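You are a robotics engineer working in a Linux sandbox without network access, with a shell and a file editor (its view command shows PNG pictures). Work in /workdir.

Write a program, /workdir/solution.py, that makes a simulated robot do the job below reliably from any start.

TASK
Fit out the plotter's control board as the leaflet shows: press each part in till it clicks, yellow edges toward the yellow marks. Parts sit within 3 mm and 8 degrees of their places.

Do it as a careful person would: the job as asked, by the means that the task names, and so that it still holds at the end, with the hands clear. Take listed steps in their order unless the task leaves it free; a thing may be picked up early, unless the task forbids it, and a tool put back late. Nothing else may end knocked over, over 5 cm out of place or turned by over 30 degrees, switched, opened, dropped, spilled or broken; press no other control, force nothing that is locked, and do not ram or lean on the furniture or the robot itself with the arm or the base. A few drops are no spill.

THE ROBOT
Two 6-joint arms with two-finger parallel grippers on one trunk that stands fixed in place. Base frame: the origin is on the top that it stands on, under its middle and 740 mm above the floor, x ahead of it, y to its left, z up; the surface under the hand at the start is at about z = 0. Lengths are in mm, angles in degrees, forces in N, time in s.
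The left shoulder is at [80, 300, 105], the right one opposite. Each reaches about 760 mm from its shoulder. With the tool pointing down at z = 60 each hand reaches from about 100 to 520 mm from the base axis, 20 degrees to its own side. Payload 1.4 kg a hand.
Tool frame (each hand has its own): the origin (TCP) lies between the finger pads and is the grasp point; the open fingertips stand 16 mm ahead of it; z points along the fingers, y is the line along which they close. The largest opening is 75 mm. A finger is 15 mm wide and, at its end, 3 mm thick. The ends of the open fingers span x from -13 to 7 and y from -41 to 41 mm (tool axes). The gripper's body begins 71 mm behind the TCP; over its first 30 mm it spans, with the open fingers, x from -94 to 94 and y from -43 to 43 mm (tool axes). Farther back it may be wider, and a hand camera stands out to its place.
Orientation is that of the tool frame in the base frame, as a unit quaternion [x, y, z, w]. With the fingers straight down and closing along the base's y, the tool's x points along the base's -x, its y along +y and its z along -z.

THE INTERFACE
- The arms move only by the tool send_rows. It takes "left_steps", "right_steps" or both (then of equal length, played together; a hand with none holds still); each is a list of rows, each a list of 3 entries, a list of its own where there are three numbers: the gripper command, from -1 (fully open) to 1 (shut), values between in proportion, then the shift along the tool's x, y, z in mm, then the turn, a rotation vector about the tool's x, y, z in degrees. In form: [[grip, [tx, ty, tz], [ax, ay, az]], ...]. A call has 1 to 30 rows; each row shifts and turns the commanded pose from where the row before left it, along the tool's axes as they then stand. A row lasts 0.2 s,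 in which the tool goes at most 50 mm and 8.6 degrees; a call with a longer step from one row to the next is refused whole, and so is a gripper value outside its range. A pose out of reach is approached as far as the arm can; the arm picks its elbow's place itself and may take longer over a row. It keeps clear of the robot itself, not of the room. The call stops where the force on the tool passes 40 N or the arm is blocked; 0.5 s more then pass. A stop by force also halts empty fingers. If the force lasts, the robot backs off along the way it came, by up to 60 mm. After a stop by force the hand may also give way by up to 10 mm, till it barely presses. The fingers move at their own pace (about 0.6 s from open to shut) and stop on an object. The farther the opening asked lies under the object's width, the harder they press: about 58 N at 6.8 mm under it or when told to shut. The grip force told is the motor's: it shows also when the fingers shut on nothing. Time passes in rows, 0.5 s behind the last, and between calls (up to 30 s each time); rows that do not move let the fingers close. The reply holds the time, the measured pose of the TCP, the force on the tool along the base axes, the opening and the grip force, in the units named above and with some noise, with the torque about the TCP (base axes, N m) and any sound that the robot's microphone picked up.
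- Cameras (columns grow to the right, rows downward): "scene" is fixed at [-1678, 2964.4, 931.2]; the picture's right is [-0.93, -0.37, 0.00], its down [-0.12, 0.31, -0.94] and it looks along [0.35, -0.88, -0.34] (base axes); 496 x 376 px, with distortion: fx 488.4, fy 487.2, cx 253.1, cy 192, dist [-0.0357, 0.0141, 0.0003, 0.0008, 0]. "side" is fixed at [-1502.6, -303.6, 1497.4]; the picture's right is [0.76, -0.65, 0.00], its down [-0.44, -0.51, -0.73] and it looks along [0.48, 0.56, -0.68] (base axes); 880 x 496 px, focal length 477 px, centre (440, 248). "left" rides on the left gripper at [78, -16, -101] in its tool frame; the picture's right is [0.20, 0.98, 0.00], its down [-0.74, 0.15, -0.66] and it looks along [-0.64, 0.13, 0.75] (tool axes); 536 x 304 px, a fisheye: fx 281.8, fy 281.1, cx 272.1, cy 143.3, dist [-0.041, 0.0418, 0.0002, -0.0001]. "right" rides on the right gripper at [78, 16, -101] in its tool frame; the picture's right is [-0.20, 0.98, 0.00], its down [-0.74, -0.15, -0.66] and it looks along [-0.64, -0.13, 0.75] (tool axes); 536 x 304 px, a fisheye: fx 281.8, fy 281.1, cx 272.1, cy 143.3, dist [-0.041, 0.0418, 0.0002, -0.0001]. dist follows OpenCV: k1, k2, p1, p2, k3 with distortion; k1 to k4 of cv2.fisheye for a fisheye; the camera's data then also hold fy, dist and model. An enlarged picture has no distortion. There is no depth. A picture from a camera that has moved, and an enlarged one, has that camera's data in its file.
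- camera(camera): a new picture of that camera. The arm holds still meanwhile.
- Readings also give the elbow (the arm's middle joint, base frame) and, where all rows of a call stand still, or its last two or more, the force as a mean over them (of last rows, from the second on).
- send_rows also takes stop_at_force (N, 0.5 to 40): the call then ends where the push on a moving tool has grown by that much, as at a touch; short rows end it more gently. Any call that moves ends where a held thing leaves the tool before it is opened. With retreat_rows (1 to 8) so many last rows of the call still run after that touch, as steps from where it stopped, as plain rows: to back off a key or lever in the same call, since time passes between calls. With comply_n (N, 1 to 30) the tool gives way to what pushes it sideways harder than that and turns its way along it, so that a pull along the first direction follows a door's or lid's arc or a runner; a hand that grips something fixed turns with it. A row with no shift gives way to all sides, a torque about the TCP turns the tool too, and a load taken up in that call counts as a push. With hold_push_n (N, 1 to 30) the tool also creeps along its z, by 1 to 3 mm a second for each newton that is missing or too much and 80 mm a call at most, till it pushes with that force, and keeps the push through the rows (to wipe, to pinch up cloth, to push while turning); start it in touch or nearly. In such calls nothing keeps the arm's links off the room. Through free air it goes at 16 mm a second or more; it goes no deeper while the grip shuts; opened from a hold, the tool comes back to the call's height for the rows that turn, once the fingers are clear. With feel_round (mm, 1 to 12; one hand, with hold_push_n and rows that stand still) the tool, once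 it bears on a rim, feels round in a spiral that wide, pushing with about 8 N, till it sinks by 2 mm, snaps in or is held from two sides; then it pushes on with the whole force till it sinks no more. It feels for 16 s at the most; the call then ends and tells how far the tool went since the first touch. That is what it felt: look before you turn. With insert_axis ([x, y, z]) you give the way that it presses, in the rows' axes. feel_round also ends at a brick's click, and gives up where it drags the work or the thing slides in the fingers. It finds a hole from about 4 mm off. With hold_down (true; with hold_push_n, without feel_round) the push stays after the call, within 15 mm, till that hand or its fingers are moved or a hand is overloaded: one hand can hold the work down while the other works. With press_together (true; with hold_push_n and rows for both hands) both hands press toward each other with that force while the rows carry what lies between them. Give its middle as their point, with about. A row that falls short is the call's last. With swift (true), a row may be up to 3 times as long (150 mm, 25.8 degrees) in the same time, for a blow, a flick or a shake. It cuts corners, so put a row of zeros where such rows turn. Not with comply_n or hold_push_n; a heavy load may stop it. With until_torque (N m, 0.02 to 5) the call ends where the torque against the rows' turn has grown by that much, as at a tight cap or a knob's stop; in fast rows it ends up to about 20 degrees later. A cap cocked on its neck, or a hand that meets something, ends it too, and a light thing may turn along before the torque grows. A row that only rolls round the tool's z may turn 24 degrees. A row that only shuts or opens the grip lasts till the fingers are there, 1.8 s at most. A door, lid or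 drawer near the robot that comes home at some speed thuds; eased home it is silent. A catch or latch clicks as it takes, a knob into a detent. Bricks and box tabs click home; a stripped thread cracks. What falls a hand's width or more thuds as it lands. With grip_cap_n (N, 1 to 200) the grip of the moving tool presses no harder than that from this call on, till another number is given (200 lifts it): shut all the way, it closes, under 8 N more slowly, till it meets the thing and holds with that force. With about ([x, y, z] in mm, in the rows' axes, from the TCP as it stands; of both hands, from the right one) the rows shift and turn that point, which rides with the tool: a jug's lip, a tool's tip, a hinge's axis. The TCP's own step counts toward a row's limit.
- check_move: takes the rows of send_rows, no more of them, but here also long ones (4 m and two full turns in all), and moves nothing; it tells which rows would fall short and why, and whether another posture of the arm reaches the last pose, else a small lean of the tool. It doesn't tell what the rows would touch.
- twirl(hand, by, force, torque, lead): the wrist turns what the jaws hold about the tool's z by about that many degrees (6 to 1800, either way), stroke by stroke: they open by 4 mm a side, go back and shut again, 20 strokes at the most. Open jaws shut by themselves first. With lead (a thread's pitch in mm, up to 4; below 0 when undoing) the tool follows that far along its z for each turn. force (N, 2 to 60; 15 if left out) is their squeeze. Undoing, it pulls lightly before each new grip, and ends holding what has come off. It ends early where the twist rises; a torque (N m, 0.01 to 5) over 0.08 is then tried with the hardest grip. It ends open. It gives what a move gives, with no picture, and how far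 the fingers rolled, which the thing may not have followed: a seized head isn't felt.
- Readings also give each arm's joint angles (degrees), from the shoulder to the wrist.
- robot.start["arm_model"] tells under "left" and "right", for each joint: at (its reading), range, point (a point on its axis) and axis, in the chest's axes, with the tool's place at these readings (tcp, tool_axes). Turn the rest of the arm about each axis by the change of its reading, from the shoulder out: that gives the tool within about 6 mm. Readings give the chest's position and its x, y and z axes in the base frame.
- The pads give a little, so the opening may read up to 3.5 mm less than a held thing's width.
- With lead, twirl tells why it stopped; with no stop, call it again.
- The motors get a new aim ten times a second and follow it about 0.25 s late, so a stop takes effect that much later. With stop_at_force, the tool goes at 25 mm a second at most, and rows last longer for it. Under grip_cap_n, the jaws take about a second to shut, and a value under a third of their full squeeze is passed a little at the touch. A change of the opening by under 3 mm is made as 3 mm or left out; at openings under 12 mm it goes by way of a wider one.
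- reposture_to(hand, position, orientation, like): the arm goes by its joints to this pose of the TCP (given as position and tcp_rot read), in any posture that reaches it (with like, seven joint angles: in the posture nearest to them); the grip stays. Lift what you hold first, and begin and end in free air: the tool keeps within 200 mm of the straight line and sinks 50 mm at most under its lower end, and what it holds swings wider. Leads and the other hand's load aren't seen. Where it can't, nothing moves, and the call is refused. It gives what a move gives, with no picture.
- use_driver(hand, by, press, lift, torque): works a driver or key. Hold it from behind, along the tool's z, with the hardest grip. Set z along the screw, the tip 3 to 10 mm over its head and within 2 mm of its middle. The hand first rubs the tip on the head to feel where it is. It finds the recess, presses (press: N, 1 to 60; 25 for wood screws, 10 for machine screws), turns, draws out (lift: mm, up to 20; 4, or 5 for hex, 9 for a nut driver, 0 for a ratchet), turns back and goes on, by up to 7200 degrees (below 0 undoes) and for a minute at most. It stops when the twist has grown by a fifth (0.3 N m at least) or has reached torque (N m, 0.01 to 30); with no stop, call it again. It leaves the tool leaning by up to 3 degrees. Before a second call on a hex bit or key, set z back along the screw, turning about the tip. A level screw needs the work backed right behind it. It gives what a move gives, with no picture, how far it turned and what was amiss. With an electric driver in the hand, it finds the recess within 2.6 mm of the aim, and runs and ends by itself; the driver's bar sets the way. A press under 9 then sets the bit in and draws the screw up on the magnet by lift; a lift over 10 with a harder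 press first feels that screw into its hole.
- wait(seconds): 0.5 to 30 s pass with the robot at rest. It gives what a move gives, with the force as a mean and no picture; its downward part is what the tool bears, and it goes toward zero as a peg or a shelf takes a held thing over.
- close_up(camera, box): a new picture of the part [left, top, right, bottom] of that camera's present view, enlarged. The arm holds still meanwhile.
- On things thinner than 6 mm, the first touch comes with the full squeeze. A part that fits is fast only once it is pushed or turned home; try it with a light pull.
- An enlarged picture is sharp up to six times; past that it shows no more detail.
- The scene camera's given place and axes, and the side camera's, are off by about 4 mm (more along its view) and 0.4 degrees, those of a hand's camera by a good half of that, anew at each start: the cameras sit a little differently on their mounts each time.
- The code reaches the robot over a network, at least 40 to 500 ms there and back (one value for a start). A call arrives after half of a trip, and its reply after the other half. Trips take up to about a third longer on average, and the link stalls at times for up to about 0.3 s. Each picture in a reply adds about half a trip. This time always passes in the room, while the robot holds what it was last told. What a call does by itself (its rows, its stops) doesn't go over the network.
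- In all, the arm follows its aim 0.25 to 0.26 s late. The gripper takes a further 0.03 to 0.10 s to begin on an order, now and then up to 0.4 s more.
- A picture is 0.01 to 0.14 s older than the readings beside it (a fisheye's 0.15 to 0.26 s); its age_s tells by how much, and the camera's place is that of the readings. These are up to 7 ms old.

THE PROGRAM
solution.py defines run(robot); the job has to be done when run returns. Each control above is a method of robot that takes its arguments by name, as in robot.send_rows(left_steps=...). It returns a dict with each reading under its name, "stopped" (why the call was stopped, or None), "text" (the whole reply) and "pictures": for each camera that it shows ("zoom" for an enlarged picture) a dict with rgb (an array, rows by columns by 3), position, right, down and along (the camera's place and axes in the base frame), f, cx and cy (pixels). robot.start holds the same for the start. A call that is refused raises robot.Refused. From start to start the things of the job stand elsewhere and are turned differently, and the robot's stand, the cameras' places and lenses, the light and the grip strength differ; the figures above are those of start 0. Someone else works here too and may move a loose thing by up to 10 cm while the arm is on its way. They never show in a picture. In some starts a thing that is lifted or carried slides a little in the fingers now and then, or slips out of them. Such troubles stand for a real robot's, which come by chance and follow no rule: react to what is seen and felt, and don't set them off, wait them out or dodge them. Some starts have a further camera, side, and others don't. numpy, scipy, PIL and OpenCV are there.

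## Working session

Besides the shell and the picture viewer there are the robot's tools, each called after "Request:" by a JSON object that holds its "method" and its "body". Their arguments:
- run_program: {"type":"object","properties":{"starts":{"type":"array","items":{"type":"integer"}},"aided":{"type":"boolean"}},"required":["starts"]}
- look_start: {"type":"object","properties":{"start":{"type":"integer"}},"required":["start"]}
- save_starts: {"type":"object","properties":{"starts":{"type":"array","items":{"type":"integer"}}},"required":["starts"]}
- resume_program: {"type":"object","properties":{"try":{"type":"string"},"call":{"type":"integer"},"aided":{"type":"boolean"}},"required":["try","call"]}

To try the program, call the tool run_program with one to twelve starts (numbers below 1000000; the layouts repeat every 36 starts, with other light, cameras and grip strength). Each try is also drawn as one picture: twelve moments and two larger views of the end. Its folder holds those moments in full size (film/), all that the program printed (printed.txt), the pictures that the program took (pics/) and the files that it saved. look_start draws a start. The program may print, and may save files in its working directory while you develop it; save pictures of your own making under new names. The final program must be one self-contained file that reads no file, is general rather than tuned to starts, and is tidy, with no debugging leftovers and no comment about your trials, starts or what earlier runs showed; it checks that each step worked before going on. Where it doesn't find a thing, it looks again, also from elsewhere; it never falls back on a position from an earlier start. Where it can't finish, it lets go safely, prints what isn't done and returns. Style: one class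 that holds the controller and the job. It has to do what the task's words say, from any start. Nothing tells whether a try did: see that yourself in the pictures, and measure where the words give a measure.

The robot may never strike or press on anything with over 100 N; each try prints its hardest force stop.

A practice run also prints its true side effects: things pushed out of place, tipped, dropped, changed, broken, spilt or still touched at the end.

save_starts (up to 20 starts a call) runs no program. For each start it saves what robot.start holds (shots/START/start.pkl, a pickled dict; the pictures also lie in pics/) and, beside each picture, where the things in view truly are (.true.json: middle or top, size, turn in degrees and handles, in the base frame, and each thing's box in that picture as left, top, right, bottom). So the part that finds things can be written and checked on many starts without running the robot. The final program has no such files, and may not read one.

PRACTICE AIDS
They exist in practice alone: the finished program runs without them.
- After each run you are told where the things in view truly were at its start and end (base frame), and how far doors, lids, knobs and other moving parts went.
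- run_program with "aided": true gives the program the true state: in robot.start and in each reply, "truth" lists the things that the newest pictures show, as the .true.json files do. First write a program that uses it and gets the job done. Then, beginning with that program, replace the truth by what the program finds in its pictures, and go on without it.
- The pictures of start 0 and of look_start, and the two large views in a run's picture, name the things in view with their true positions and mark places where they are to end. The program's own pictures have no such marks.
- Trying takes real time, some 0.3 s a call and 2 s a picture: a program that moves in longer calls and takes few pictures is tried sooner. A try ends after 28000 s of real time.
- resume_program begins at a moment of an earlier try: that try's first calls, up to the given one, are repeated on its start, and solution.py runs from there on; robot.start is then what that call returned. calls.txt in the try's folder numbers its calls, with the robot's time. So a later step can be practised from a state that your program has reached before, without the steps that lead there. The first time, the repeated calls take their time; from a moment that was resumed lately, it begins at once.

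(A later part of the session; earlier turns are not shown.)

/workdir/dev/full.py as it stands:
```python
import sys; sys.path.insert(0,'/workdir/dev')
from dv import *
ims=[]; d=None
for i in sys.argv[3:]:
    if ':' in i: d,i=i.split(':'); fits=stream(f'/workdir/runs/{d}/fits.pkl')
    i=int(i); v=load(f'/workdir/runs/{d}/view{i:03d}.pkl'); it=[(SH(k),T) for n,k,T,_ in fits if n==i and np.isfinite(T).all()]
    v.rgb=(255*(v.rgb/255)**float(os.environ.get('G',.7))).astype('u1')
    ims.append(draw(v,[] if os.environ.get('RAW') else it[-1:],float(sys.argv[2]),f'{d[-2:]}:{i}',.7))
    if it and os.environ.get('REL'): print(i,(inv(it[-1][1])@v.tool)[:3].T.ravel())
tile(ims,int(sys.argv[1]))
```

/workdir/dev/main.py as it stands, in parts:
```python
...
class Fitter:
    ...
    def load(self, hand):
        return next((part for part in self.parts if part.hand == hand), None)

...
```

Request:
{"method": "run_program", "body": {"starts": [20,21,22,23,24,25,26,27,28,29,30,31], "aided": true}}

```text
start 20: the program ran to its end; ended at 21 s after 16 calls; force stops 0; side effects: plotter board leaflet is still touched; picture: runs/044_start20/film.png
truly, at the start (base frame, mm): controller module middle [287.0, 176.0, 14.0], turned 103.0 degrees; display module middle [721.0, -185.0, 8.0], turned 104.0 degrees; stepper driver module middle [386.0, 6.0, 13.0], turned -117.0 degrees; stepper driver module middle [272.0, 15.0, 10.0], turned 110.0 degrees; relay middle [375.0, -321.0, 8.0], turned 120.0 degrees; motor plug middle [350.0, -421.0, 7.0], turned -176.0 degrees; motor plug middle [583.0, -131.0, 7.0], turned 24.0 degrees; motor plug middle [526.0, -87.0, 7.0], turned -136.0 degrees; power plug middle [504.0, -24.0, 6.0], turned 65.0 degrees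; menu knob middle [424.0, 56.0, 9.0], turned 110.0 degrees; parts holder middle [534.0, -301.0, 8.0], turned -45.0 degrees; parts holder middle [192.0, 169.0, 8.0], turned -25.0 degrees; leaflet middle [519.0, 180.0, 133.0], turned -39.0 degrees
truly, at the end (base frame, mm): controller module middle [287.0, 176.0, 14.0], turned 103.0 degrees; display module middle [721.0, -185.0, 8.0], turned 104.0 degrees; stepper driver module middle [386.0, 6.0, 13.0], turned -117.0 degrees; stepper driver module middle [246.0, -25.0, 12.0], turned 96.0 degrees; stepper driver module middle [272.0, 15.0, 10.0], turned 110.0 degrees; relay middle [375.0, -321.0, 8.0], turned 120.0 degrees; motor plug middle [350.0, -421.0, 7.0], turned -176.0 degrees; motor plug middle [583.0, -131.0, 7.0], turned 24.0 degrees; motor plug middle [526.0, -87.0, 7.0], turned -136.0 degrees; power plug middle [504.0, -24.0, 6.0], turned 65.0 degrees; menu knob middle [424.0, 56.0, 9.0], turned 110.0 degrees; parts holder middle [192.0, 169.0, 8.0], turned -25.0 degrees; leaflet middle [519.0, 182.0, 133.0], turned -39.0 degrees; parts holder middle [534.0, -301.0, 8.0], turned -45.0 degrees

start 21: the program ran to its end; ended at 4896 s after 1534 calls; force stops 1, the hardest at 40 N; side effects: none; picture: runs/044_start21/film.png
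truly, at the start (base frame, mm): controller module middle [329.0, 279.0, 9.0], turned 12.0 degrees; display module middle [398.0, 80.0, 8.0], turned -5.0 degrees; stepper driver module middle [444.0, 355.0, 13.0], turned 15.0 degrees; purple fuse middle [289.0, 206.0, 2.0], turned -86.0 degrees; relay middle [393.0, -20.0, 8.0], turned 162.0 degrees; motor plug middle [211.0, -376.0, 7.0], turned 166.0 degrees; motor plug middle [388.0, -179.0, 7.0], turned 129.0 degrees; menu knob middle [378.0, -243.0, 9.0], turned 173.0 degrees; parts holder middle [265.0, -240.0, 8.0], turned -90.0 degrees; parts holder middle [219.0, 344.0, 8.0], turned -83.0 degrees; leaflet middle [566.0, -103.0, 133.0], turned -80.0 degrees
truly, at the end (base frame, mm): controller module middle [233.0, 96.0, 30.0], turned -90.0 degrees; display module middle [235.0, 18.0, 29.0], turned -90.0 degrees; stepper driver module middle [281.0, 110.0, 33.0], turned -89.0 degrees; stepper driver module middle [281.0, 20.0, 33.0], turned -90.0 degrees; purple fuse middle [281.0, -20.0, 30.0], turned -90.0 degrees; relay middle [281.0, -60.0, 36.0], turned -90.0 degrees; motor plug middle [327.0, 110.0, 31.0], turned -90.0 degrees; power plug middle [327.0, -36.0, 31.0], turned -90.0 degrees; menu knob middle [233.0, -50.0, 35.0], turned -119.0 degrees; parts holder middle [219.0, 344.0, 8.0], turned -83.0 degrees; parts holder middle [265.0, -240.0, 8.0], turned -90.0 degrees

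start 22: the program ran to its end; ended at 2055 s after 1297 calls; force stops 0; side effects: none; picture: runs/044_start22/film.png
truly, at the start (base frame, mm): controller module middle [499.0, -17.0, 9.0], turned -50.0 degrees; display module middle [440.0, -449.0, 8.0], turned 156.0 degrees; stepper driver module middle [402.0, 167.0, 13.0], turned -141.0 degrees; stepper driver module middle [473.0, 53.0, 13.0], turned -42.0 degrees; stepper driver module middle [443.0, 297.0, 13.0], turned -5.0 degrees; relay middle [444.0, -99.0, 8.0], turned -79.0 degrees; menu knob middle [489.0, -183.0, 9.0], turned 33.0 degrees; parts holder middle [315.0, -290.0, 8.0], turned -90.0 degrees; parts holder middle [210.0, 265.0, 8.0], turned -82.0 degrees; leaflet middle [650.0, -100.0, 133.0], turned -92.0 degrees
truly, at the end (base frame, mm): controller module middle [283.0, 46.0, 30.0], turned -90.0 degrees; display module middle [285.0, -32.0, 29.0], turned -90.0 degrees; stepper driver module middle [331.0, 15.0, 33.0], turned -90.0 degrees; stepper driver module middle [331.0, -30.0, 33.0], turned -90.0 degrees; stepper driver module middle [331.0, 60.0, 33.0], turned -90.0 degrees; purple fuse middle [331.0, -70.0, 30.0], turned 90.0 degrees; relay middle [331.0, -110.0, 36.0], turned -90.0 degrees; motor plug middle [377.0, -30.0, 31.0], turned -90.0 degrees; motor plug middle [377.0, 60.0, 31.0], turned -90.0 degrees; motor plug middle [377.0, 15.0, 31.0], turned -91.0 degrees; power plug middle [377.0, -86.0, 31.0], turned -90.0 degrees; menu knob middle [283.0, -100.0, 35.0], turned 140.0 degrees; parts holder middle [211.0, 261.0, 8.0], turned -82.0 degrees; parts holder middle [315.0, -290.0, 8.0], turned -90.0 degrees

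start 23: the program ran to its end; ended at 4107 s after 1588 calls; force stops 5, the hardest at 40 N; side effects: none; picture: runs/044_start23/film.png
truly, at the start (base frame, mm): controller module middle [404.0, -75.0, 20.0], turned -41.0 degrees; display module middle [181.0, -1.0, 8.0], turned 28.0 degrees; stepper driver module middle [386.0, 264.0, 13.0], turned 175.0 degrees; stepper driver module middle [462.0, 124.0, 13.0], turned -148.0 degrees; stepper driver module middle [476.0, 76.0, 13.0], turned 11.0 degrees; relay middle [331.0, -178.0, 9.0], turned -95.0 degrees; motor plug middle [271.0, -59.0, 21.0], turned 110.0 degrees; motor plug middle [257.0, -255.0, 12.0], turned 178.0 degrees; motor plug middle [457.0, -286.0, 7.0], turned 9.0 degrees; power plug middle [458.0, -4.0, 6.0], turned -34.0 degrees; menu knob middle [122.0, -66.0, 9.0], turned -78.0 degrees; parts holder middle [315.0, 250.0, 8.0], turned -90.0 degrees; parts holder middle [264.0, -301.0, 8.0], turned -93.0 degrees; leaflet middle [662.0, -66.0, 133.0], turned -92.0 degrees
truly, at the end (base frame, mm): controller module middle [283.0, 46.0, 30.0], turned -90.0 degrees; display module middle [285.0, -32.0, 29.0], turned -90.0 degrees; stepper driver module middle [331.0, 60.0, 33.0], turned -90.0 degrees; stepper driver module middle [331.0, 15.0, 33.0], turned -90.0 degrees; stepper driver module middle [331.0, -30.0, 33.0], turned -90.0 degrees; purple fuse middle [331.0, -70.0, 30.0], turned 90.0 degrees; relay middle [331.0, -110.0, 36.0], turned -90.0 degrees; motor plug middle [377.0, 15.0, 31.0], turned -90.0 degrees; motor plug middle [377.0, -30.0, 31.0], turned -90.0 degrees; motor plug middle [377.0, 60.0, 31.0], turned -90.0 degrees; power plug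 middle [377.0, -86.0, 31.0], turned -90.0 degrees; menu knob middle [283.0, -100.0, 35.0], turned -30.0 degrees; parts holder middle [264.0, -301.0, 8.0], turned -93.0 degrees; parts holder middle [315.0, 250.0, 8.0], turned -90.0 degrees

start 24: the program ran to its end; ended at 8179 s after 2456 calls; force stops 0; side effects: none; picture: runs/044_start24/film.png
truly, at the start (base frame, mm): controller module middle [471.0, 304.0, 9.0], turned -61.0 degrees; display module middle [435.0, -397.0, 8.0], turned 32.0 degrees; stepper driver module middle [336.0, 407.0, 7.0], turned -84.0 degrees; relay middle [436.0, -221.0, 8.0], turned 78.0 degrees; motor plug middle [489.0, -114.0, 7.0], turned -37.0 degrees; motor plug middle [377.0, -61.0, 21.0], turned 35.0 degrees; power plug middle [401.0, -199.0, 7.0], turned 19.0 degrees; parts holder middle [315.0, 300.0, 8.0], turned -90.0 degrees; parts holder middle [314.0, -243.0, 8.0], turned -90.0 degrees; leaflet middle [642.0, -1.0, 133.0], turned -91.0 degrees
truly, at the end (base frame, mm): controller module middle [283.0, 96.0, 30.0], turned -90.0 degrees; display module middle [285.0, 18.0, 29.0], turned -90.0 degrees; stepper driver module middle [331.0, 65.0, 33.0], turned -90.0 degrees; stepper driver module middle [331.0, 110.0, 33.0], turned -90.0 degrees; stepper driver module middle [331.0, 20.0, 33.0], turned -90.0 degrees; purple fuse middle [331.0, -20.0, 30.0], turned -90.0 degrees; relay middle [331.0, -60.0, 36.0], turned -90.0 degrees; motor plug middle [377.0, 20.0, 31.0], turned -90.0 degrees; power plug middle [377.0, -36.0, 31.0], turned -90.0 degrees; menu knob middle [283.0, -50.0, 35.0], turned 0.0 degrees; parts holder middle [315.0, 300.0, 8.0], turned -90.0 degrees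; parts holder middle [314.0, -243.0, 8.0], turned -90.0 degrees

start 25: the program ran to its end; ended at 6013 s after 1475 calls; force stops 1, the hardest at 40 N; side effects: none; picture: runs/044_start25/film.png
truly, at the start (base frame, mm): controller module middle [299.0, 145.0, 20.0], turned -120.0 degrees; display module middle [313.0, -60.0, 11.0], turned 153.0 degrees; stepper driver module middle [377.0, 318.0, 13.0], turned -179.0 degrees; stepper driver module middle [397.0, 261.0, 13.0], turned 57.0 degrees; stepper driver module middle [377.0, 111.0, 13.0], turned 166.0 degrees; purple fuse middle [399.0, 420.0, 2.0], turned 108.0 degrees; motor plug middle [480.0, -192.0, 7.0], turned 17.0 degrees; motor plug middle [292.0, -311.0, 7.0], turned -78.0 degrees; power plug middle [390.0, -308.0, 6.0], turned -29.0 degrees; parts holder middle [265.0, 350.0, 8.0], turned -90.0 degrees; parts holder middle [278.0, -207.0, 8.0], turned -90.0 degrees; leaflet middle [559.0, 133.0, 133.0], turned -88.0 degrees
truly, at the end (base frame, mm): controller module middle [310.0, 155.0, 20.0], turned -97.0 degrees; display module middle [235.0, 68.0, 29.0], turned -91.0 degrees; stepper driver module middle [281.0, 70.0, 33.0], turned -90.0 degrees; stepper driver module middle [281.0, 115.0, 33.0], turned -90.0 degrees; stepper driver module middle [281.0, 160.0, 33.0], turned -90.0 degrees; relay middle [91.0, -49.0, 8.0], turned 22.0 degrees; motor plug middle [327.0, 70.0, 31.0], turned -90.0 degrees; menu knob middle [233.0, 0.0, 35.0], turned -62.0 degrees; parts holder middle [265.0, 350.0, 8.0], turned -90.0 degrees; parts holder middle [278.0, -207.0, 8.0], turned -90.0 degrees

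start 26: the program ran to its end; ended at 4796 s after 1462 calls; force stops 2, the hardest at 40 N; side effects: none; picture: runs/044_start26/film.png
truly, at the start (base frame, mm): controller module middle [137.0, 179.0, 9.0], turned -148.0 degrees; display module middle [507.0, -127.0, 8.0], turned 35.0 degrees; stepper driver module middle [438.0, 226.0, 13.0], turned -151.0 degrees; stepper driver module middle [332.0, 246.0, 9.0], turned -85.0 degrees; purple fuse middle [300.0, 431.0, 8.0], turned -92.0 degrees; relay middle [166.0, 116.0, 8.0], turned -134.0 degrees; motor plug middle [333.0, 198.0, 7.0], turned 45.0 degrees; motor plug middle [402.0, -362.0, 7.0], turned 111.0 degrees; motor plug middle [470.0, 74.0, 7.0], turned -73.0 degrees; power plug middle [433.0, 11.0, 6.0], turned 145.0 degrees; parts holder middle [362.0, 348.0, 8.0], turned -89.0 degrees; parts holder middle [315.0, -240.0, 8.0], turned -90.0 degrees; leaflet middle [652.0, 20.0, 133.0], turned -88.0 degrees
truly, at the end (base frame, mm): controller module middle [283.0, 96.0, 30.0], turned -90.0 degrees; display module middle [285.0, 18.0, 29.0], turned -90.0 degrees; stepper driver module middle [331.0, 65.0, 33.0], turned -90.0 degrees; stepper driver module middle [331.0, 20.0, 33.0], turned -89.0 degrees; stepper driver module middle [331.0, 110.0, 33.0], turned -90.0 degrees; purple fuse middle [331.0, -20.0, 30.0], turned -90.0 degrees; relay middle [331.0, -60.0, 36.0], turned -89.0 degrees; motor plug middle [377.0, 65.0, 31.0], turned -90.0 degrees; motor plug middle [377.0, 20.0, 31.0], turned -90.0 degrees; power plug middle [377.0, -36.0, 31.0], turned -89.0 degrees; menu knob middle [283.0, -50.0, 35.0], turned -15.0 degrees; parts holder middle [362.0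, 351.0, 8.0], turned -90.0 degrees; parts holder middle [315.0, -240.0, 8.0], turned -90.0 degrees

start 27: the program ran to its end; ended at 7902 s after 2088 calls; force stops 1, the hardest at 40 N; side effects: none; picture: runs/044_start27/film.png
truly, at the start (base frame, mm): controller module middle [235.0, 288.0, 9.0], turned -119.0 degrees; display module middle [447.0, -1.0, 8.0], turned -177.0 degrees; stepper driver module middle [244.0, 190.0, 13.0], turned -78.0 degrees; stepper driver module middle [455.0, 279.0, 12.0], turned -84.0 degrees; stepper driver module middle [357.0, 36.0, 23.0], turned -126.0 degrees; relay middle [470.0, -328.0, 8.0], turned 55.0 degrees; motor plug middle [307.0, -396.0, 7.0], turned 43.0 degrees; motor plug middle [221.0, -197.0, 7.0], turned -128.0 degrees; motor plug middle [421.0, -44.0, 8.0], turned 135.0 degrees; power plug middle [460.0, -112.0, 6.0], turned -54.0 degrees; menu knob middle [275.0, -167.0, 9.0], turned -124.0 degrees; parts holder middle [401.0, 238.0, 8.0], turned -83.0 degrees; parts holder middle [345.0, -294.0, 8.0], turned -93.0 degrees; leaflet middle [628.0, 87.0, 133.0], turned -80.0 degrees
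truly, at the end (base frame, mm): controller module middle [283.0, 46.0, 30.0], turned -90.0 degrees; display module middle [285.0, -32.0, 29.0], turned -90.0 degrees; stepper driver module middle [331.0, 60.0, 33.0], turned -90.0 degrees; stepper driver module middle [331.0, -30.0, 33.0], turned -90.0 degrees; stepper driver module middle [331.0, 15.0, 33.0], turned -90.0 degrees; purple fuse middle [331.0, -70.0, 30.0], turned -90.0 degrees; relay middle [331.0, -110.0, 36.0], turned -91.0 degrees; motor plug middle [377.0, -30.0, 31.0], turned -90.0 degrees; motor plug middle [377.0, 15.0, 31.0], turned -90.0 degrees; power plug middle [377.0, -86.0, 31.0], turned -90.0 degrees; menu knob middle [283.0, -100.0, 35.0], turned 30.0 degrees; parts holder middle [345.0, -294.0, 8.0], turned -93.0 degrees; parts holder middle [401.0, 238.0, 8.0], turned -83.0 degrees

start 28: the program ran to its end; ended at 6867 s after 3129 calls; force stops 0; side effects: none; picture: runs/044_start28/film.png
truly, at the start (base frame, mm): stepper driver module middle [375.0, 22.0, 13.0], turned 86.0 degrees; relay middle [346.0, -194.0, 8.0], turned -64.0 degrees; motor plug middle [270.0, -217.0, 7.0], turned -65.0 degrees; motor plug middle [348.0, -131.0, 7.0], turned -148.0 degrees; motor plug middle [320.0, -247.0, 7.0], turned -139.0 degrees; power plug middle [282.0, -332.0, 9.0], turned 0.0 degrees; leaflet middle [525.0, -191.0, 133.0], turned -89.0 degrees; parts holder middle [248.0, 225.0, 8.0], turned -97.0 degrees; parts holder middle [215.0, -340.0, 8.0], turned -90.0 degrees
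truly, at the end (base frame, mm): display module middle [-21.0, -308.0, 8.0], turned 61.0 degrees; stepper driver module middle [231.0, -35.0, 33.0], turned -90.0 degrees; stepper driver module middle [231.0, -80.0, 33.0], turned -90.0 degrees; stepper driver module middle [231.0, 10.0, 33.0], turned -90.0 degrees; purple fuse middle [231.0, -120.0, 30.0], turned -90.0 degrees; relay middle [231.0, -160.0, 36.0], turned -90.0 degrees; motor plug middle [277.0, -35.0, 31.0], turned -90.0 degrees; motor plug middle [277.0, -80.0, 31.0], turned -90.0 degrees; motor plug middle [277.0, 10.0, 31.0], turned -90.0 degrees; power plug middle [277.0, -136.0, 31.0], turned -90.0 degrees; menu knob middle [183.0, -150.0, 35.0], turned -42.0 degrees; parts holder middle [215.0, -340.0, 8.0], turned -90.0 degrees; parts holder middle [248.0, 225.0, 8.0], turned -97.0 degrees

start 29: the program ran to its end; ended at 1331 s after 1015 calls; force stops 0; side effects: none; picture: runs/044_start29/film.png
truly, at the start (base frame, mm): controller module middle [183.0, 149.0, 9.0], turned 150.0 degrees; display module middle [379.0, -128.0, 11.0], turned -23.0 degrees; stepper driver module middle [529.0, 138.0, 13.0], turned 38.0 degrees; stepper driver module middle [415.0, 409.0, 7.0], turned -56.0 degrees; stepper driver module middle [250.0, 317.0, 13.0], turned 76.0 degrees; purple fuse middle [472.0, 181.0, 2.0], turned -5.0 degrees; relay middle [478.0, -90.0, 8.0], turned 42.0 degrees; motor plug middle [436.0, -41.0, 7.0], turned -4.0 degrees; power plug middle [298.0, -86.0, 6.0], turned -80.0 degrees; menu knob middle [460.0, 69.0, 9.0], turned 166.0 degrees; parts holder middle [337.0, 346.0, 8.0], turned -92.0 degrees; parts holder middle [317.0, -216.0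, 8.0], turned -91.0 degrees; leaflet middle [653.0, 178.0, 133.0], turned -93.0 degrees
truly, at the end (base frame, mm): controller module middle [283.0, 146.0, 30.0], turned -90.0 degrees; display module middle [285.0, 68.0, 29.0], turned -90.0 degrees; stepper driver module middle [331.0, 70.0, 33.0], turned -90.0 degrees; stepper driver module middle [331.0, 160.0, 33.0], turned -90.0 degrees; purple fuse middle [331.0, 30.0, 30.0], turned -90.0 degrees; relay middle [331.0, -10.0, 36.0], turned -90.0 degrees; motor plug middle [377.0, 115.0, 31.0], turned -90.0 degrees; motor plug middle [377.0, 160.0, 31.0], turned -90.0 degrees; menu knob middle [283.0, 0.0, 35.0], turned 118.0 degrees; parts holder middle [337.0, 346.0, 8.0], turned -92.0 degrees; parts holder middle [317.0, -216.0, 8.0], turned -91.0 degrees

start 30: the program ran to its end; ended at 1511 s after 1167 calls; force stops 0; side effects: none; picture: runs/044_start30/film.png
truly, at the start (base frame, mm): controller module middle [458.0, 231.0, 9.0], turned -8.0 degrees; stepper driver module middle [448.0, 91.0, 13.0], turned -74.0 degrees; purple fuse middle [301.0, 205.0, 7.0], turned 12.0 degrees; relay middle [192.0, -404.0, 8.0], turned -129.0 degrees; motor plug middle [321.0, -314.0, 12.0], turned 167.0 degrees; motor plug middle [276.0, -206.0, 8.0], turned 179.0 degrees; motor plug middle [445.0, -232.0, 7.0], turned 154.0 degrees; power plug middle [436.0, -286.0, 6.0], turned -101.0 degrees; menu knob middle [444.0, -153.0, 9.0], turned 27.0 degrees; parts holder middle [320.0, -328.0, 8.0], turned -90.0 degrees; parts holder middle [300.0, 180.0, 8.0], turned -88.0 degrees; leaflet middle [605.0, -42.0, 133.0], turned -96.0 degrees
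truly, at the end (base frame, mm): display module middle [285.0, -82.0, 29.0], turned -90.0 degrees; stepper driver module middle [331.0, -80.0, 33.0], turned -90.0 degrees; stepper driver module middle [331.0, -35.0, 33.0], turned -90.0 degrees; stepper driver module middle [331.0, 10.0, 33.0], turned -90.0 degrees; purple fuse middle [331.0, -120.0, 30.0], turned -90.0 degrees; relay middle [331.0, -160.0, 36.0], turned -90.0 degrees; motor plug middle [377.0, -80.0, 31.0], turned -90.0 degrees; motor plug middle [377.0, -35.0, 31.0], turned -91.0 degrees; motor plug middle [377.0, 10.0, 31.0], turned -91.0 degrees; power plug middle [377.0, -136.0, 31.0], turned -89.0 degrees; menu knob middle [283.0, -150.0, 35.0], turned -155.0 degrees; parts holder middle [320.0, -328.0, 8.0], turned -90.0 degrees; parts holder middle [300.0, 180.0, 8.0], turned -88.0 degrees

start 31: the program ran to its end; ended at 3377 s after 1447 calls; force stops 0; side effects: none; picture: runs/044_start31/film.png
truly, at the start (base frame, mm): display module middle [435.0, 2.0, 8.0], turned -163.0 degrees; stepper driver module middle [443.0, 565.0, 13.0], turned -48.0 degrees; stepper driver module middle [338.0, 365.0, 11.0], turned 28.0 degrees; purple fuse middle [427.0, 413.0, 2.0], turned -113.0 degrees; relay middle [133.0, 209.0, 8.0], turned 54.0 degrees; motor plug middle [366.0, 193.0, 21.0], turned 8.0 degrees; motor plug middle [359.0, -121.0, 12.0], turned 163.0 degrees; motor plug middle [443.0, -148.0, 7.0], turned 60.0 degrees; menu knob middle [359.0, 70.0, 9.0], turned 127.0 degrees; leaflet middle [610.0, 310.0, 133.0], turned -103.0 degrees; parts holder middle [315.0, 500.0, 8.0], turned -90.0 degrees; parts holder middle [303.0, -60.0, 8.0], turned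 -91.0 degrees
truly, at the end (base frame, mm): controller module middle [283.0, 296.0, 30.0], turned -90.0 degrees; display module middle [285.0, 218.0, 29.0], turned -90.0 degrees; stepper driver module middle [331.0, 220.0, 33.0], turned -89.0 degrees; stepper driver module middle [331.0, 310.0, 33.0], turned -90.0 degrees; stepper driver module middle [331.0, 265.0, 33.0], turned -90.0 degrees; purple fuse middle [331.0, 180.0, 30.0], turned -90.0 degrees; relay middle [331.0, 140.0, 36.0], turned -90.0 degrees; motor plug middle [377.0, 220.0, 31.0], turned -90.0 degrees; motor plug middle [377.0, 265.0, 31.0], turned -90.0 degrees; motor plug middle [377.0, 310.0, 31.0], turned -90.0 degrees; power plug middle [377.0, 164.0, 31.0], turned -90.0 degrees; menu knob middle [283.0, 150.0, 35.0], turned -178.0 degrees; parts holder middle [315.0, 500.0, 8.0], turned -90.0 degrees; parts holder middle [303.0, -60.0, 8.0], turned -91.0 degrees
```

```bash
cd /workdir; for s in 20 21 22 23 24 25 26 27 28 29 30 31; do echo "== $s: $(grep -E 'DONE|TIME UP|EXC|GAVE' runs/044_start$s/log.txt | cut -c1-90| tr '\n' ' ') $(tail -1 runs/044_start$s/log.txt | cut -c1-70) setbacks $(grep -c SETBACK runs/044_start$s/log.txt)"; done; cat runs/044_start20/log.txt; grep -h SETBACK runs/044_start*/log.txt | sed 's/^\[[^]]*\] *//' | cut -c1-130 | sort | uniq -c | sort -rn | head -30
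```

```text
== 20: [21 c16 v5] EXC Traceback (most recent call last):  [21 c16 v5] END cpu 4 real 21 mem 195 setbacks 0
== 21: [4896 c1534 v276] DONE [0, 1, 2, 3, 4, 5, 6, 7, 8, 9, 10, 11]  [4896 c1534 v276] END cpu 234 real 3957 mem 405 setbacks 2
== 22: [2054 c1297 v247] DONE [0, 1, 2, 3, 4, 5, 6, 7, 8, 9, 10, 11]  [2054 c1297 v247] END cpu 206 real 2455 mem 351 setbacks 0
== 23: [4107 c1588 v285] DONE [0, 1, 2, 3, 4, 5, 6, 7, 8, 9, 10, 11]  [4107 c1588 v285] END cpu 243 real 3452 mem 345 setbacks 11
== 24: [8178 c2456 v375] DONE [0, 1, 2, 3, 4, 5, 6, 7, 8, 9, 10, 11]  [8178 c2456 v375] END cpu 287 real 5768 mem 350 setbacks 16
== 25: [4809 c617 v100] GAVE UP 0 [5344 c1012 v184] GAVE UP 5 [5445 c1064 v214] GAVE UP 6 [6013 c1475 v286] DONE [1, 2, 3, 4, 7, 8, 9, 10, 11]  [6013 c1475 v286] END cpu 231 real 4619 mem 260 setbacks 46
== 26: [4796 c1462 v259] DONE [0, 1, 2, 3, 4, 5, 6, 7, 8, 9, 10, 11]  [4796 c1462 v259] END cpu 185 real 3982 mem 253 setbacks 4
== 27: [7902 c2088 v288] DONE [0, 1, 2, 3, 4, 5, 6, 7, 8, 9, 10, 11]  [7902 c2088 v288] END cpu 200 real 5963 mem 256 setbacks 8
== 28: [4420 c1785 v813] GAVE UP 1 [6867 c3129 v1172] DONE [0, 2, 3, 4, 5, 6, 7, 8, 9, 10, 11]  [6867 c3129 v1172] END cpu 1415 real 6433 mem 448 setbacks 19
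== 29: [1332 c1015 v220] DONE [0, 1, 2, 3, 4, 5, 6, 7, 8, 9, 10, 11]  [1332 c1015 v220] END cpu 167 real 1817 mem 243 setbacks 1
== 30: [1511 c1167 v241] DONE [0, 1, 2, 3, 4, 5, 6, 7, 8, 9, 10, 11]  [1511 c1167 v241] END cpu 182 real 2040 mem 249 setbacks 3
== 31: [3377 c1447 v278] DONE [0, 1, 2, 3, 4, 5, 6, 7, 8, 9, 10, 11]  [3377 c1447 v278] END cpu 219 real 3073 mem 263 setbacks 6
[21 c16 v5] EXC Traceback (most recent call last):
  File "/workdir/dev/harness.py", line 171, in run
    try: body(f)
         ~~~~^^^
  File "/workdir/dev/harness.py", line 166, in body
    f.calibrate(); f.search(); f.save('survey.pkl'); steps(f,limit=limit,patience=patience)
    ~~~~~~~~~~~^^
  File "/workdir/dev/harness.py", line 67, in calibrate
    s.tag='calib'; super().calibrate(); s.log('calibrated',s.board[:2,3],len(s.sightings)); s.save('calib.pkl')
                   ~~~~~~~~~~~~~~~~~^^
  File "/workdir/dev/main.py", line 1574, in calibrate
    raise Setback('the board is not to be seen')
main.Setback: the board is not to be seen

[21 c16 v5] END cpu 4 real 21 mem 195
     44 SETBACK Setback('the controller is jammed in the board') ['ease', 'next_stroke']
     15 SETBACK Setback('no display is to be found') []
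     13 SETBACK Setback('the motor plug does not yield') ['ease']
     11 SETBACK Setback('the fingers did not shut on the part') ['deliver', 'pass_on', 'hand_over', 'clasp']
      7 SETBACK Setback('the fingers do not get down beside the part') ['ease']
      5 SETBACK Setback('the fingers did not shut on the part') ['fetch', 'take', 'clasp']
      4 SETBACK Setback('the controller does not yield') ['ease']
      3 SETBACK Setback('the stepper does not yield') ['ease']
      3 SETBACK Setback('the part is not where it was') ['fetch', 'take', 'track']
      2 SETBACK Setback('the part is not where it was') ['ease', 'sight_jam']
      1 SETBACK Setback('the part is not where it was') ['deliver', 'pass_on', 'hand_over', 'track']
      1 SETBACK Setback('the part has left the fingers') ['deliver', 'insert', 'check_hold']
      1 SETBACK Setback('the fuse does not go in') ['deliver', 'insert']
      1 SETBACK Setback('the arm was stopped on its way') ['fetch', 'take', 'glide', 'follow']
      1 SETBACK Setback('the arm was stopped on its way') ['fetch', 'shove', 'travel', 'follow']
      1 SETBACK Setback('the arm was stopped on its way') ['fetch', 'shove', 'descend', 'travel', 'follow']
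      1 SETBACK Setback('the arm was stopped on its way') ['fetch', 'shove', 'descend', 'glide', 'follow']
      1 SETBACK Setback('the arm was stopped on its way') ['deliver', 'pass_on', 'hand_over', 'travel', 'follow']
      1 SETBACK Setback('the arm was stopped on its way') ['deliver', 'insert', 'travel', 'follow']
```

View /workdir/runs/044_start20/film.png

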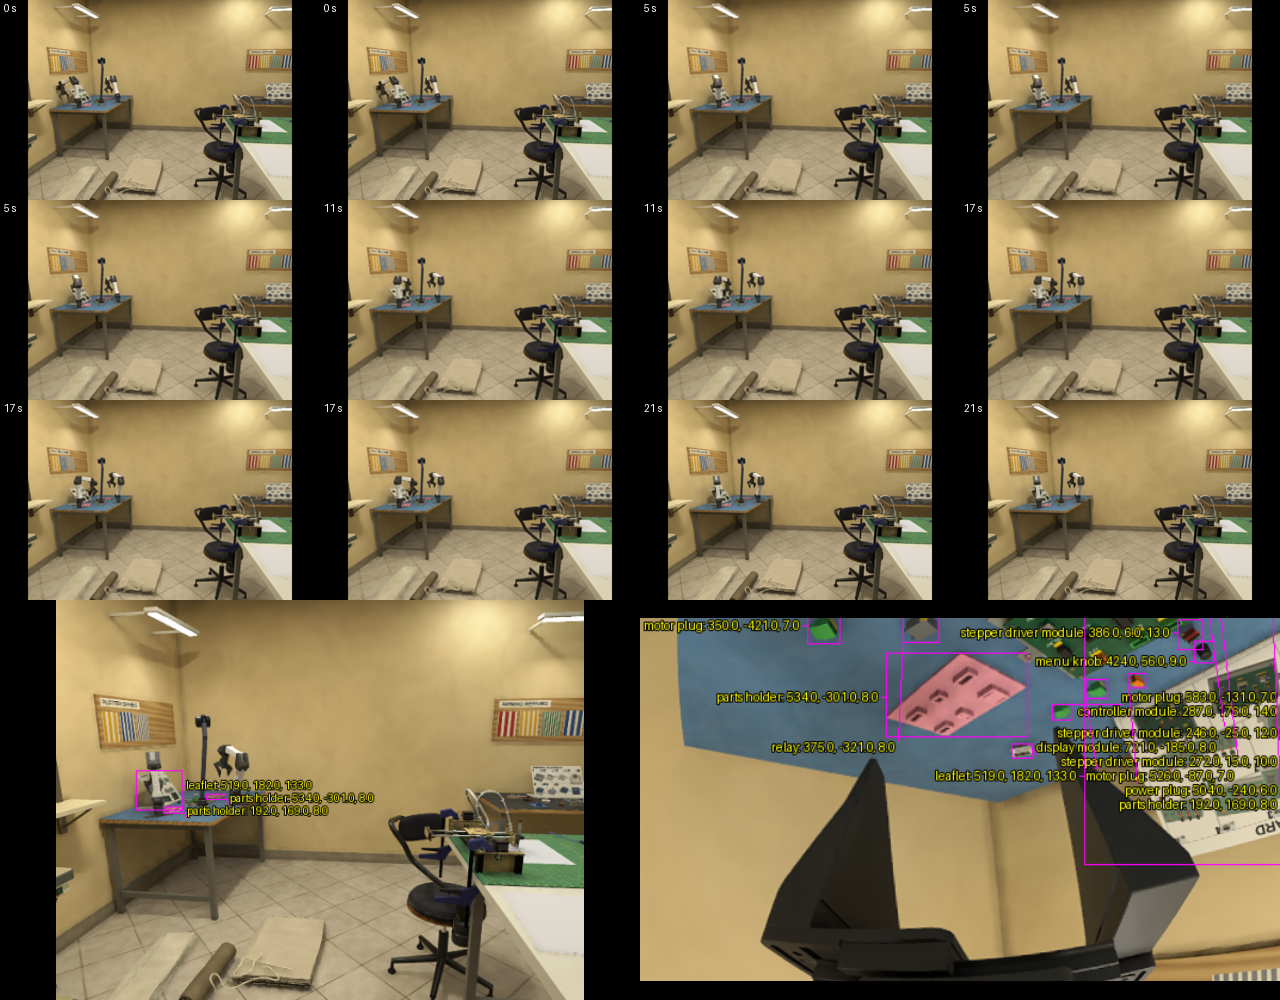

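Request:
{"method": "save_starts", "body": {"starts": [20,32,33,34,35,56,92,128]}}

```text
shots/20: start.pkl, pics/000_scene.true.json, pics/000_right.true.json, pics/000_left.true.json, pics/000_side.true.json
shots/32: start.pkl, pics/000_scene.true.json, pics/000_right.true.json, pics/000_left.true.json, pics/000_side.true.json
shots/33: start.pkl, pics/000_scene.true.json, pics/000_right.true.json, pics/000_left.true.json, pics/000_side.true.json
shots/34: start.pkl, pics/000_scene.true.json, pics/000_right.true.json, pics/000_left.true.json, pics/000_side.true.json
shots/35: start.pkl, pics/000_scene.true.json, pics/000_right.true.json, pics/000_left.true.json, pics/000_side.true.json
shots/56: start.pkl, pics/000_scene.true.json, pics/000_right.true.json, pics/000_left.true.json, pics/000_side.true.json
shots/92: start.pkl, pics/000_scene.true.json, pics/000_right.true.json, pics/000_left.true.json, pics/000_side.true.json
shots/128: start.pkl, pics/000_scene.true.json, pics/000_right.true.json, pics/000_left.true.json, pics/000_side.true.json
```

```bash
cd /workdir; ls shots | tr '\n' ' '; python3 dev/full.py 3 .8 044_start20:0 1 2 3 4 5
```

```text
0 1 10 11 12 128 13 14 15 16 17 18 19 2 20 3 32 33 34 35 4 5 56 6 7 8 9 92 
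```

View /tmp/a.png

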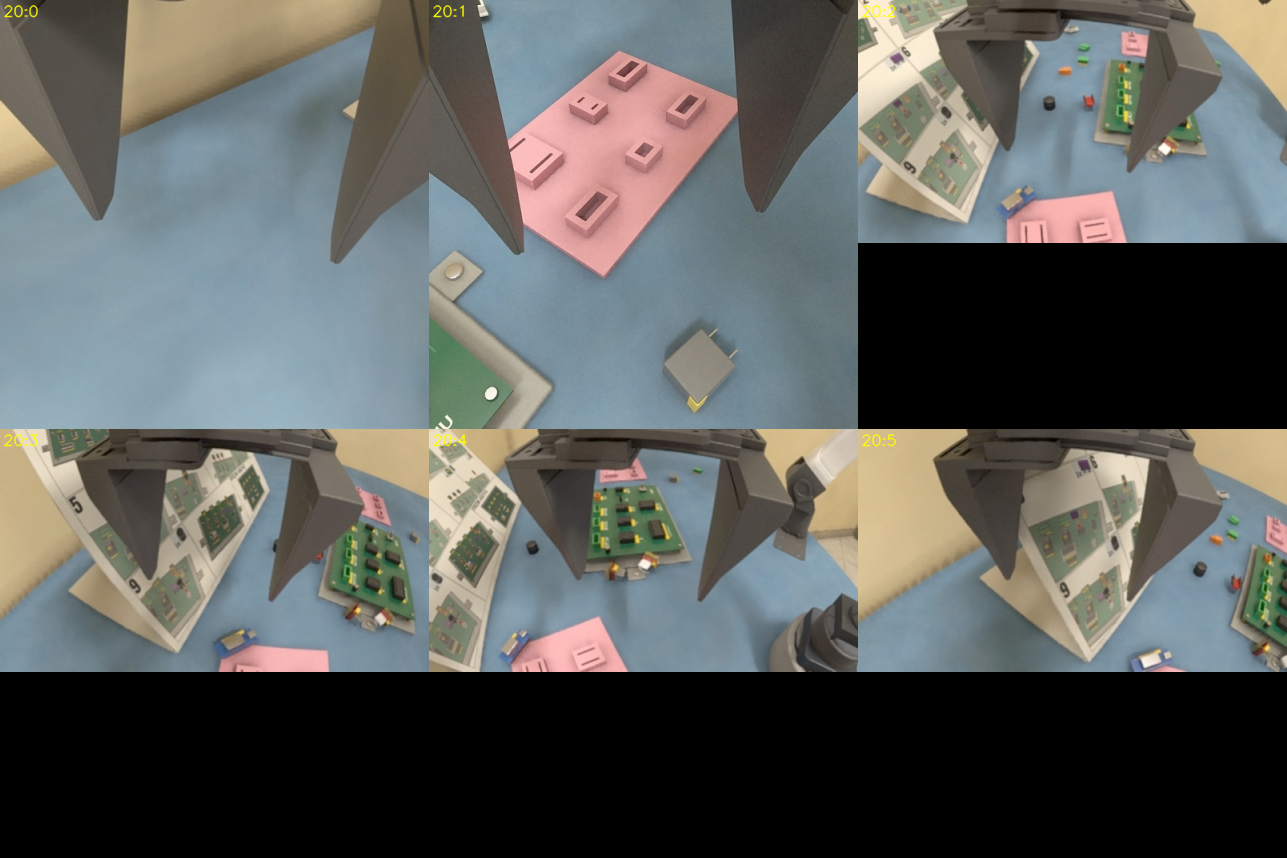

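```bash
cd /workdir; python3 - <<'E'
import json,glob,cv2,numpy as np,pickle
for s in (20,56,92,128,32,33,34,35):
    T={}
    for f in glob.glob(f'shots/{s}/pics/*.true.json'):
        j=json.load(open(f)); j=j if isinstance(j,list) else j.get('things',j)
        for t in j: T[(t['name'],tuple(t.get('centre') or t.get('middle')))]=t
    print(s,'; '.join(f"{t['name'].split()[0][:5]} {[int(x) for x in (t.get('centre') or t.get('middle'))]} {t.get('yaw')}/{t.get('tilt')}" for t in T.values()))
    st=pickle.load(open(f'shots/{s}/start.pkl','rb')); print('   ',st['left_position'],st['right_position'],st['left_joint angles'],list(st['pictures']))
ims=[]
for s in (20,32,33,34,35):
    row=[cv2.resize(cv2.imread(f'shots/{s}/pics/000_{c}.png')[::-1 if c!='side' else 1,::-1 if c!='side' else 1],(440,250)) if glob.glob(f'shots/{s}/pics/000_{c}.png') else np.zeros((250,440,3),'u1') for c in('left','right','side')]
    ims.append(np.hstack(row))
cv2.imwrite('/tmp/a.png',np.vstack(ims))
E
```

```text
20 contr [287, 176, 14] 103.0/0; displ [721, -185, 8] 104.0/0; stepp [386, 6, 13] -117.0/180; stepp [272, 15, 10] 110.0/95; relay [375, -321, 8] 120.0/90; motor [350, -421, 7] -176.0/90; motor [583, -131, 7] 24.0/90; motor [526, -87, 7] -136.0/90; power [504, -24, 6] 65.0/90; menu [424, 56, 9] 110.0/0; parts [534, -301, 8] -45.0/0; parts [192, 169, 8] -25.0/0; leafl [519, 180, 133] -39.0/0
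    [238.6, 461.3, 117.7] [396.7, -296.2, 120.4] [-36.0, 0.7, 0.0, 105.6, 73.8, 89.9, -36.0] ['scene', 'right', 'left', 'side']
56 contr [287, 176, 14] 103.0/0; displ [721, -185, 8] 104.0/0; stepp [386, 6, 13] -117.0/180; relay [375, -321, 8] 120.0/90; motor [350, -421, 7] -176.0/90; motor [583, -131, 7] 24.0/90; motor [526, -87, 7] -136.0/90; power [504, -24, 6] 65.0/90; menu [424, 56, 9] 110.0/0; parts [534, -301, 8] -45.0/0; parts [192, 169, 8] -25.0/0; leafl [519, 180, 133] -39.0/0
    [238.6, 461.5, 117.8] [397.3, -296.1, 120.7] [-36.0, 0.7, 0.0, 105.6, 73.7, 89.9, -36.0] ['scene', 'right', 'left', 'side']
92 contr [287, 176, 14] 103.0/0; displ [721, -185, 8] 104.0/0; stepp [386, 6, 13] -117.0/180; stepp [246, -25, 12] 96.0/104; stepp [272, 15, 10] 110.0/95; relay [375, -321, 8] 120.0/90; motor [350, -421, 7] -176.0/90; motor [583, -131, 7] 24.0/90; motor [526, -87, 7] -136.0/90; power [504, -24, 6] 65.0/90; menu [424, 56, 9] 110.0/0; parts [534, -301, 8] -45.0/0; parts [192, 169, 8] -25.0/0; leafl [519, 180, 133] -39.0/0
    [238.5, 461.3, 117.6] [396.7, -295.9, 120.7] [-36.0, 0.7, 0.0, 105.6, 73.7, 89.9, -36.0] ['scene', 'right', 'left', 'side']
128 contr [287, 176, 14] 103.0/0; displ [721, -185, 8] 104.0/0; stepp [386, 6, 13] -117.0/180; stepp [272, 15, 10] 110.0/95; relay [375, -321, 8] 120.0/90; motor [350, -421, 7] -176.0/90; motor [583, -131, 7] 24.0/90; motor [526, -87, 7] -136.0/90; power [504, -24, 6] 65.0/90; menu [424, 56, 9] 110.0/0; parts [534, -301, 8] -45.0/0; parts [192, 169, 8] -25.0/0; leafl [519, 180, 133] -39.0/0
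    [238.5, 461.3, 117.7] [397.1, -295.9, 120.5] [-36.0, 0.7, 0.0, 105.6, 73.8, 89.9, -36.0] ['scene', 'right', 'left', 'side']
32 contr [158, 86, 9] 47.0/0; displ [364, -320, 12] -8.0/15; stepp [428, 311, 13] -140.0/180; stepp [271, 347, 12] 0.0/97; purpl [321, 159, 7] -54.0/86; relay [194, -34, 8] -50.0/90; motor [321, -403, 7] -84.0/90; power [426, -145, 6] 73.0/90; menu [471, -309, 9] -96.0/0; parts [315, -240, 8] -90.0/0; parts [257, 337, 8] -93.0/0; leafl [610, -46, 133] -73.0/0
    [396.4, 295.8, 119.8] [396.3, -296.7, 125.4] [0.4, 25.4, 0.0, 74.8, 80.9, 89.5, 0.5] ['scene', 'right', 'left', 'side']
33 contr [476, 182, 9] -71.0/0; stepp [208, 347, 13] 97.0/180; stepp [414, 423, 13] -152.0/180; stepp [466, 321, 13] -80.0/180; relay [326, -91, 16] 178.0/101; motor [486, 4, 7] -172.0/90; motor [451, 99, 7] 59.0/90; power [363, 211, 21] -30.0/0; menu [404, 61, 9] 53.0/0; leafl [630, 209, 133] -87.0/0; parts [203, 485, 8] -113.0/0; parts [315, -40, 8] -90.0/0
    [397.6, 296.2, 108.0] [397.5, -296.3, 120.8] [0.5, 25.2, 0.0, 77.7, 77.8, 89.7, 0.5] ['scene', 'right', 'left', 'side']
34 contr [236, 201, 9] -84.0/0; stepp [380, 162, 11] 79.0/99; stepp [467, 216, 13] -100.0/180; stepp [358, 79, 23] -72.0/0; purpl [406, 200, 2] -31.0/87; relay [202, -382, 8] 7.0/90; motor [321, -152, 7] -102.0/90; power [472, -244, 6] 63.0/90; menu [561, -256, 9] -38.0/0; parts [315, 300, 8] -90.0/0; parts [292, -288, 8] -106.0/0; leafl [659, 77, 133] -89.0/0
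    [396.3, 295.9, 114.8] [397.6, -296.0, 120.9] [0.5, 25.3, 0.0, 76.1, 79.7, 89.7, 0.5] ['scene', 'right', 'left', 'side']
35 displ [342, -364, 11] 31.0/12; stepp [440, -200, 13] 159.0/180; stepp [489, 153, 13] -6.0/180; stepp [438, 93, 13] -48.0/180; purpl [374, 228, 2] 132.0/87; relay [417, -278, 11] 0.0/99; motor [233, -141, 10] 0.0/90; motor [97, -474, 7] 26.0/90; motor [230, -544, 7] 90.0/90; power [326, -152, 21] -137.0/0; menu [424, -322, 9] 106.0/0; parts [358, -459, 8] -91.0/0; parts [315, 100, 8] -90.0/0; leafl [596, -107, 133] -87.0/0
    [398.3, 296.0, 117.6] [396.7, -295.8, 120.6] [0.4, 25.3, 0.0, 75.3, 80.0, 89.7, 0.6] ['scene', 'right', 'left', 'side']
```

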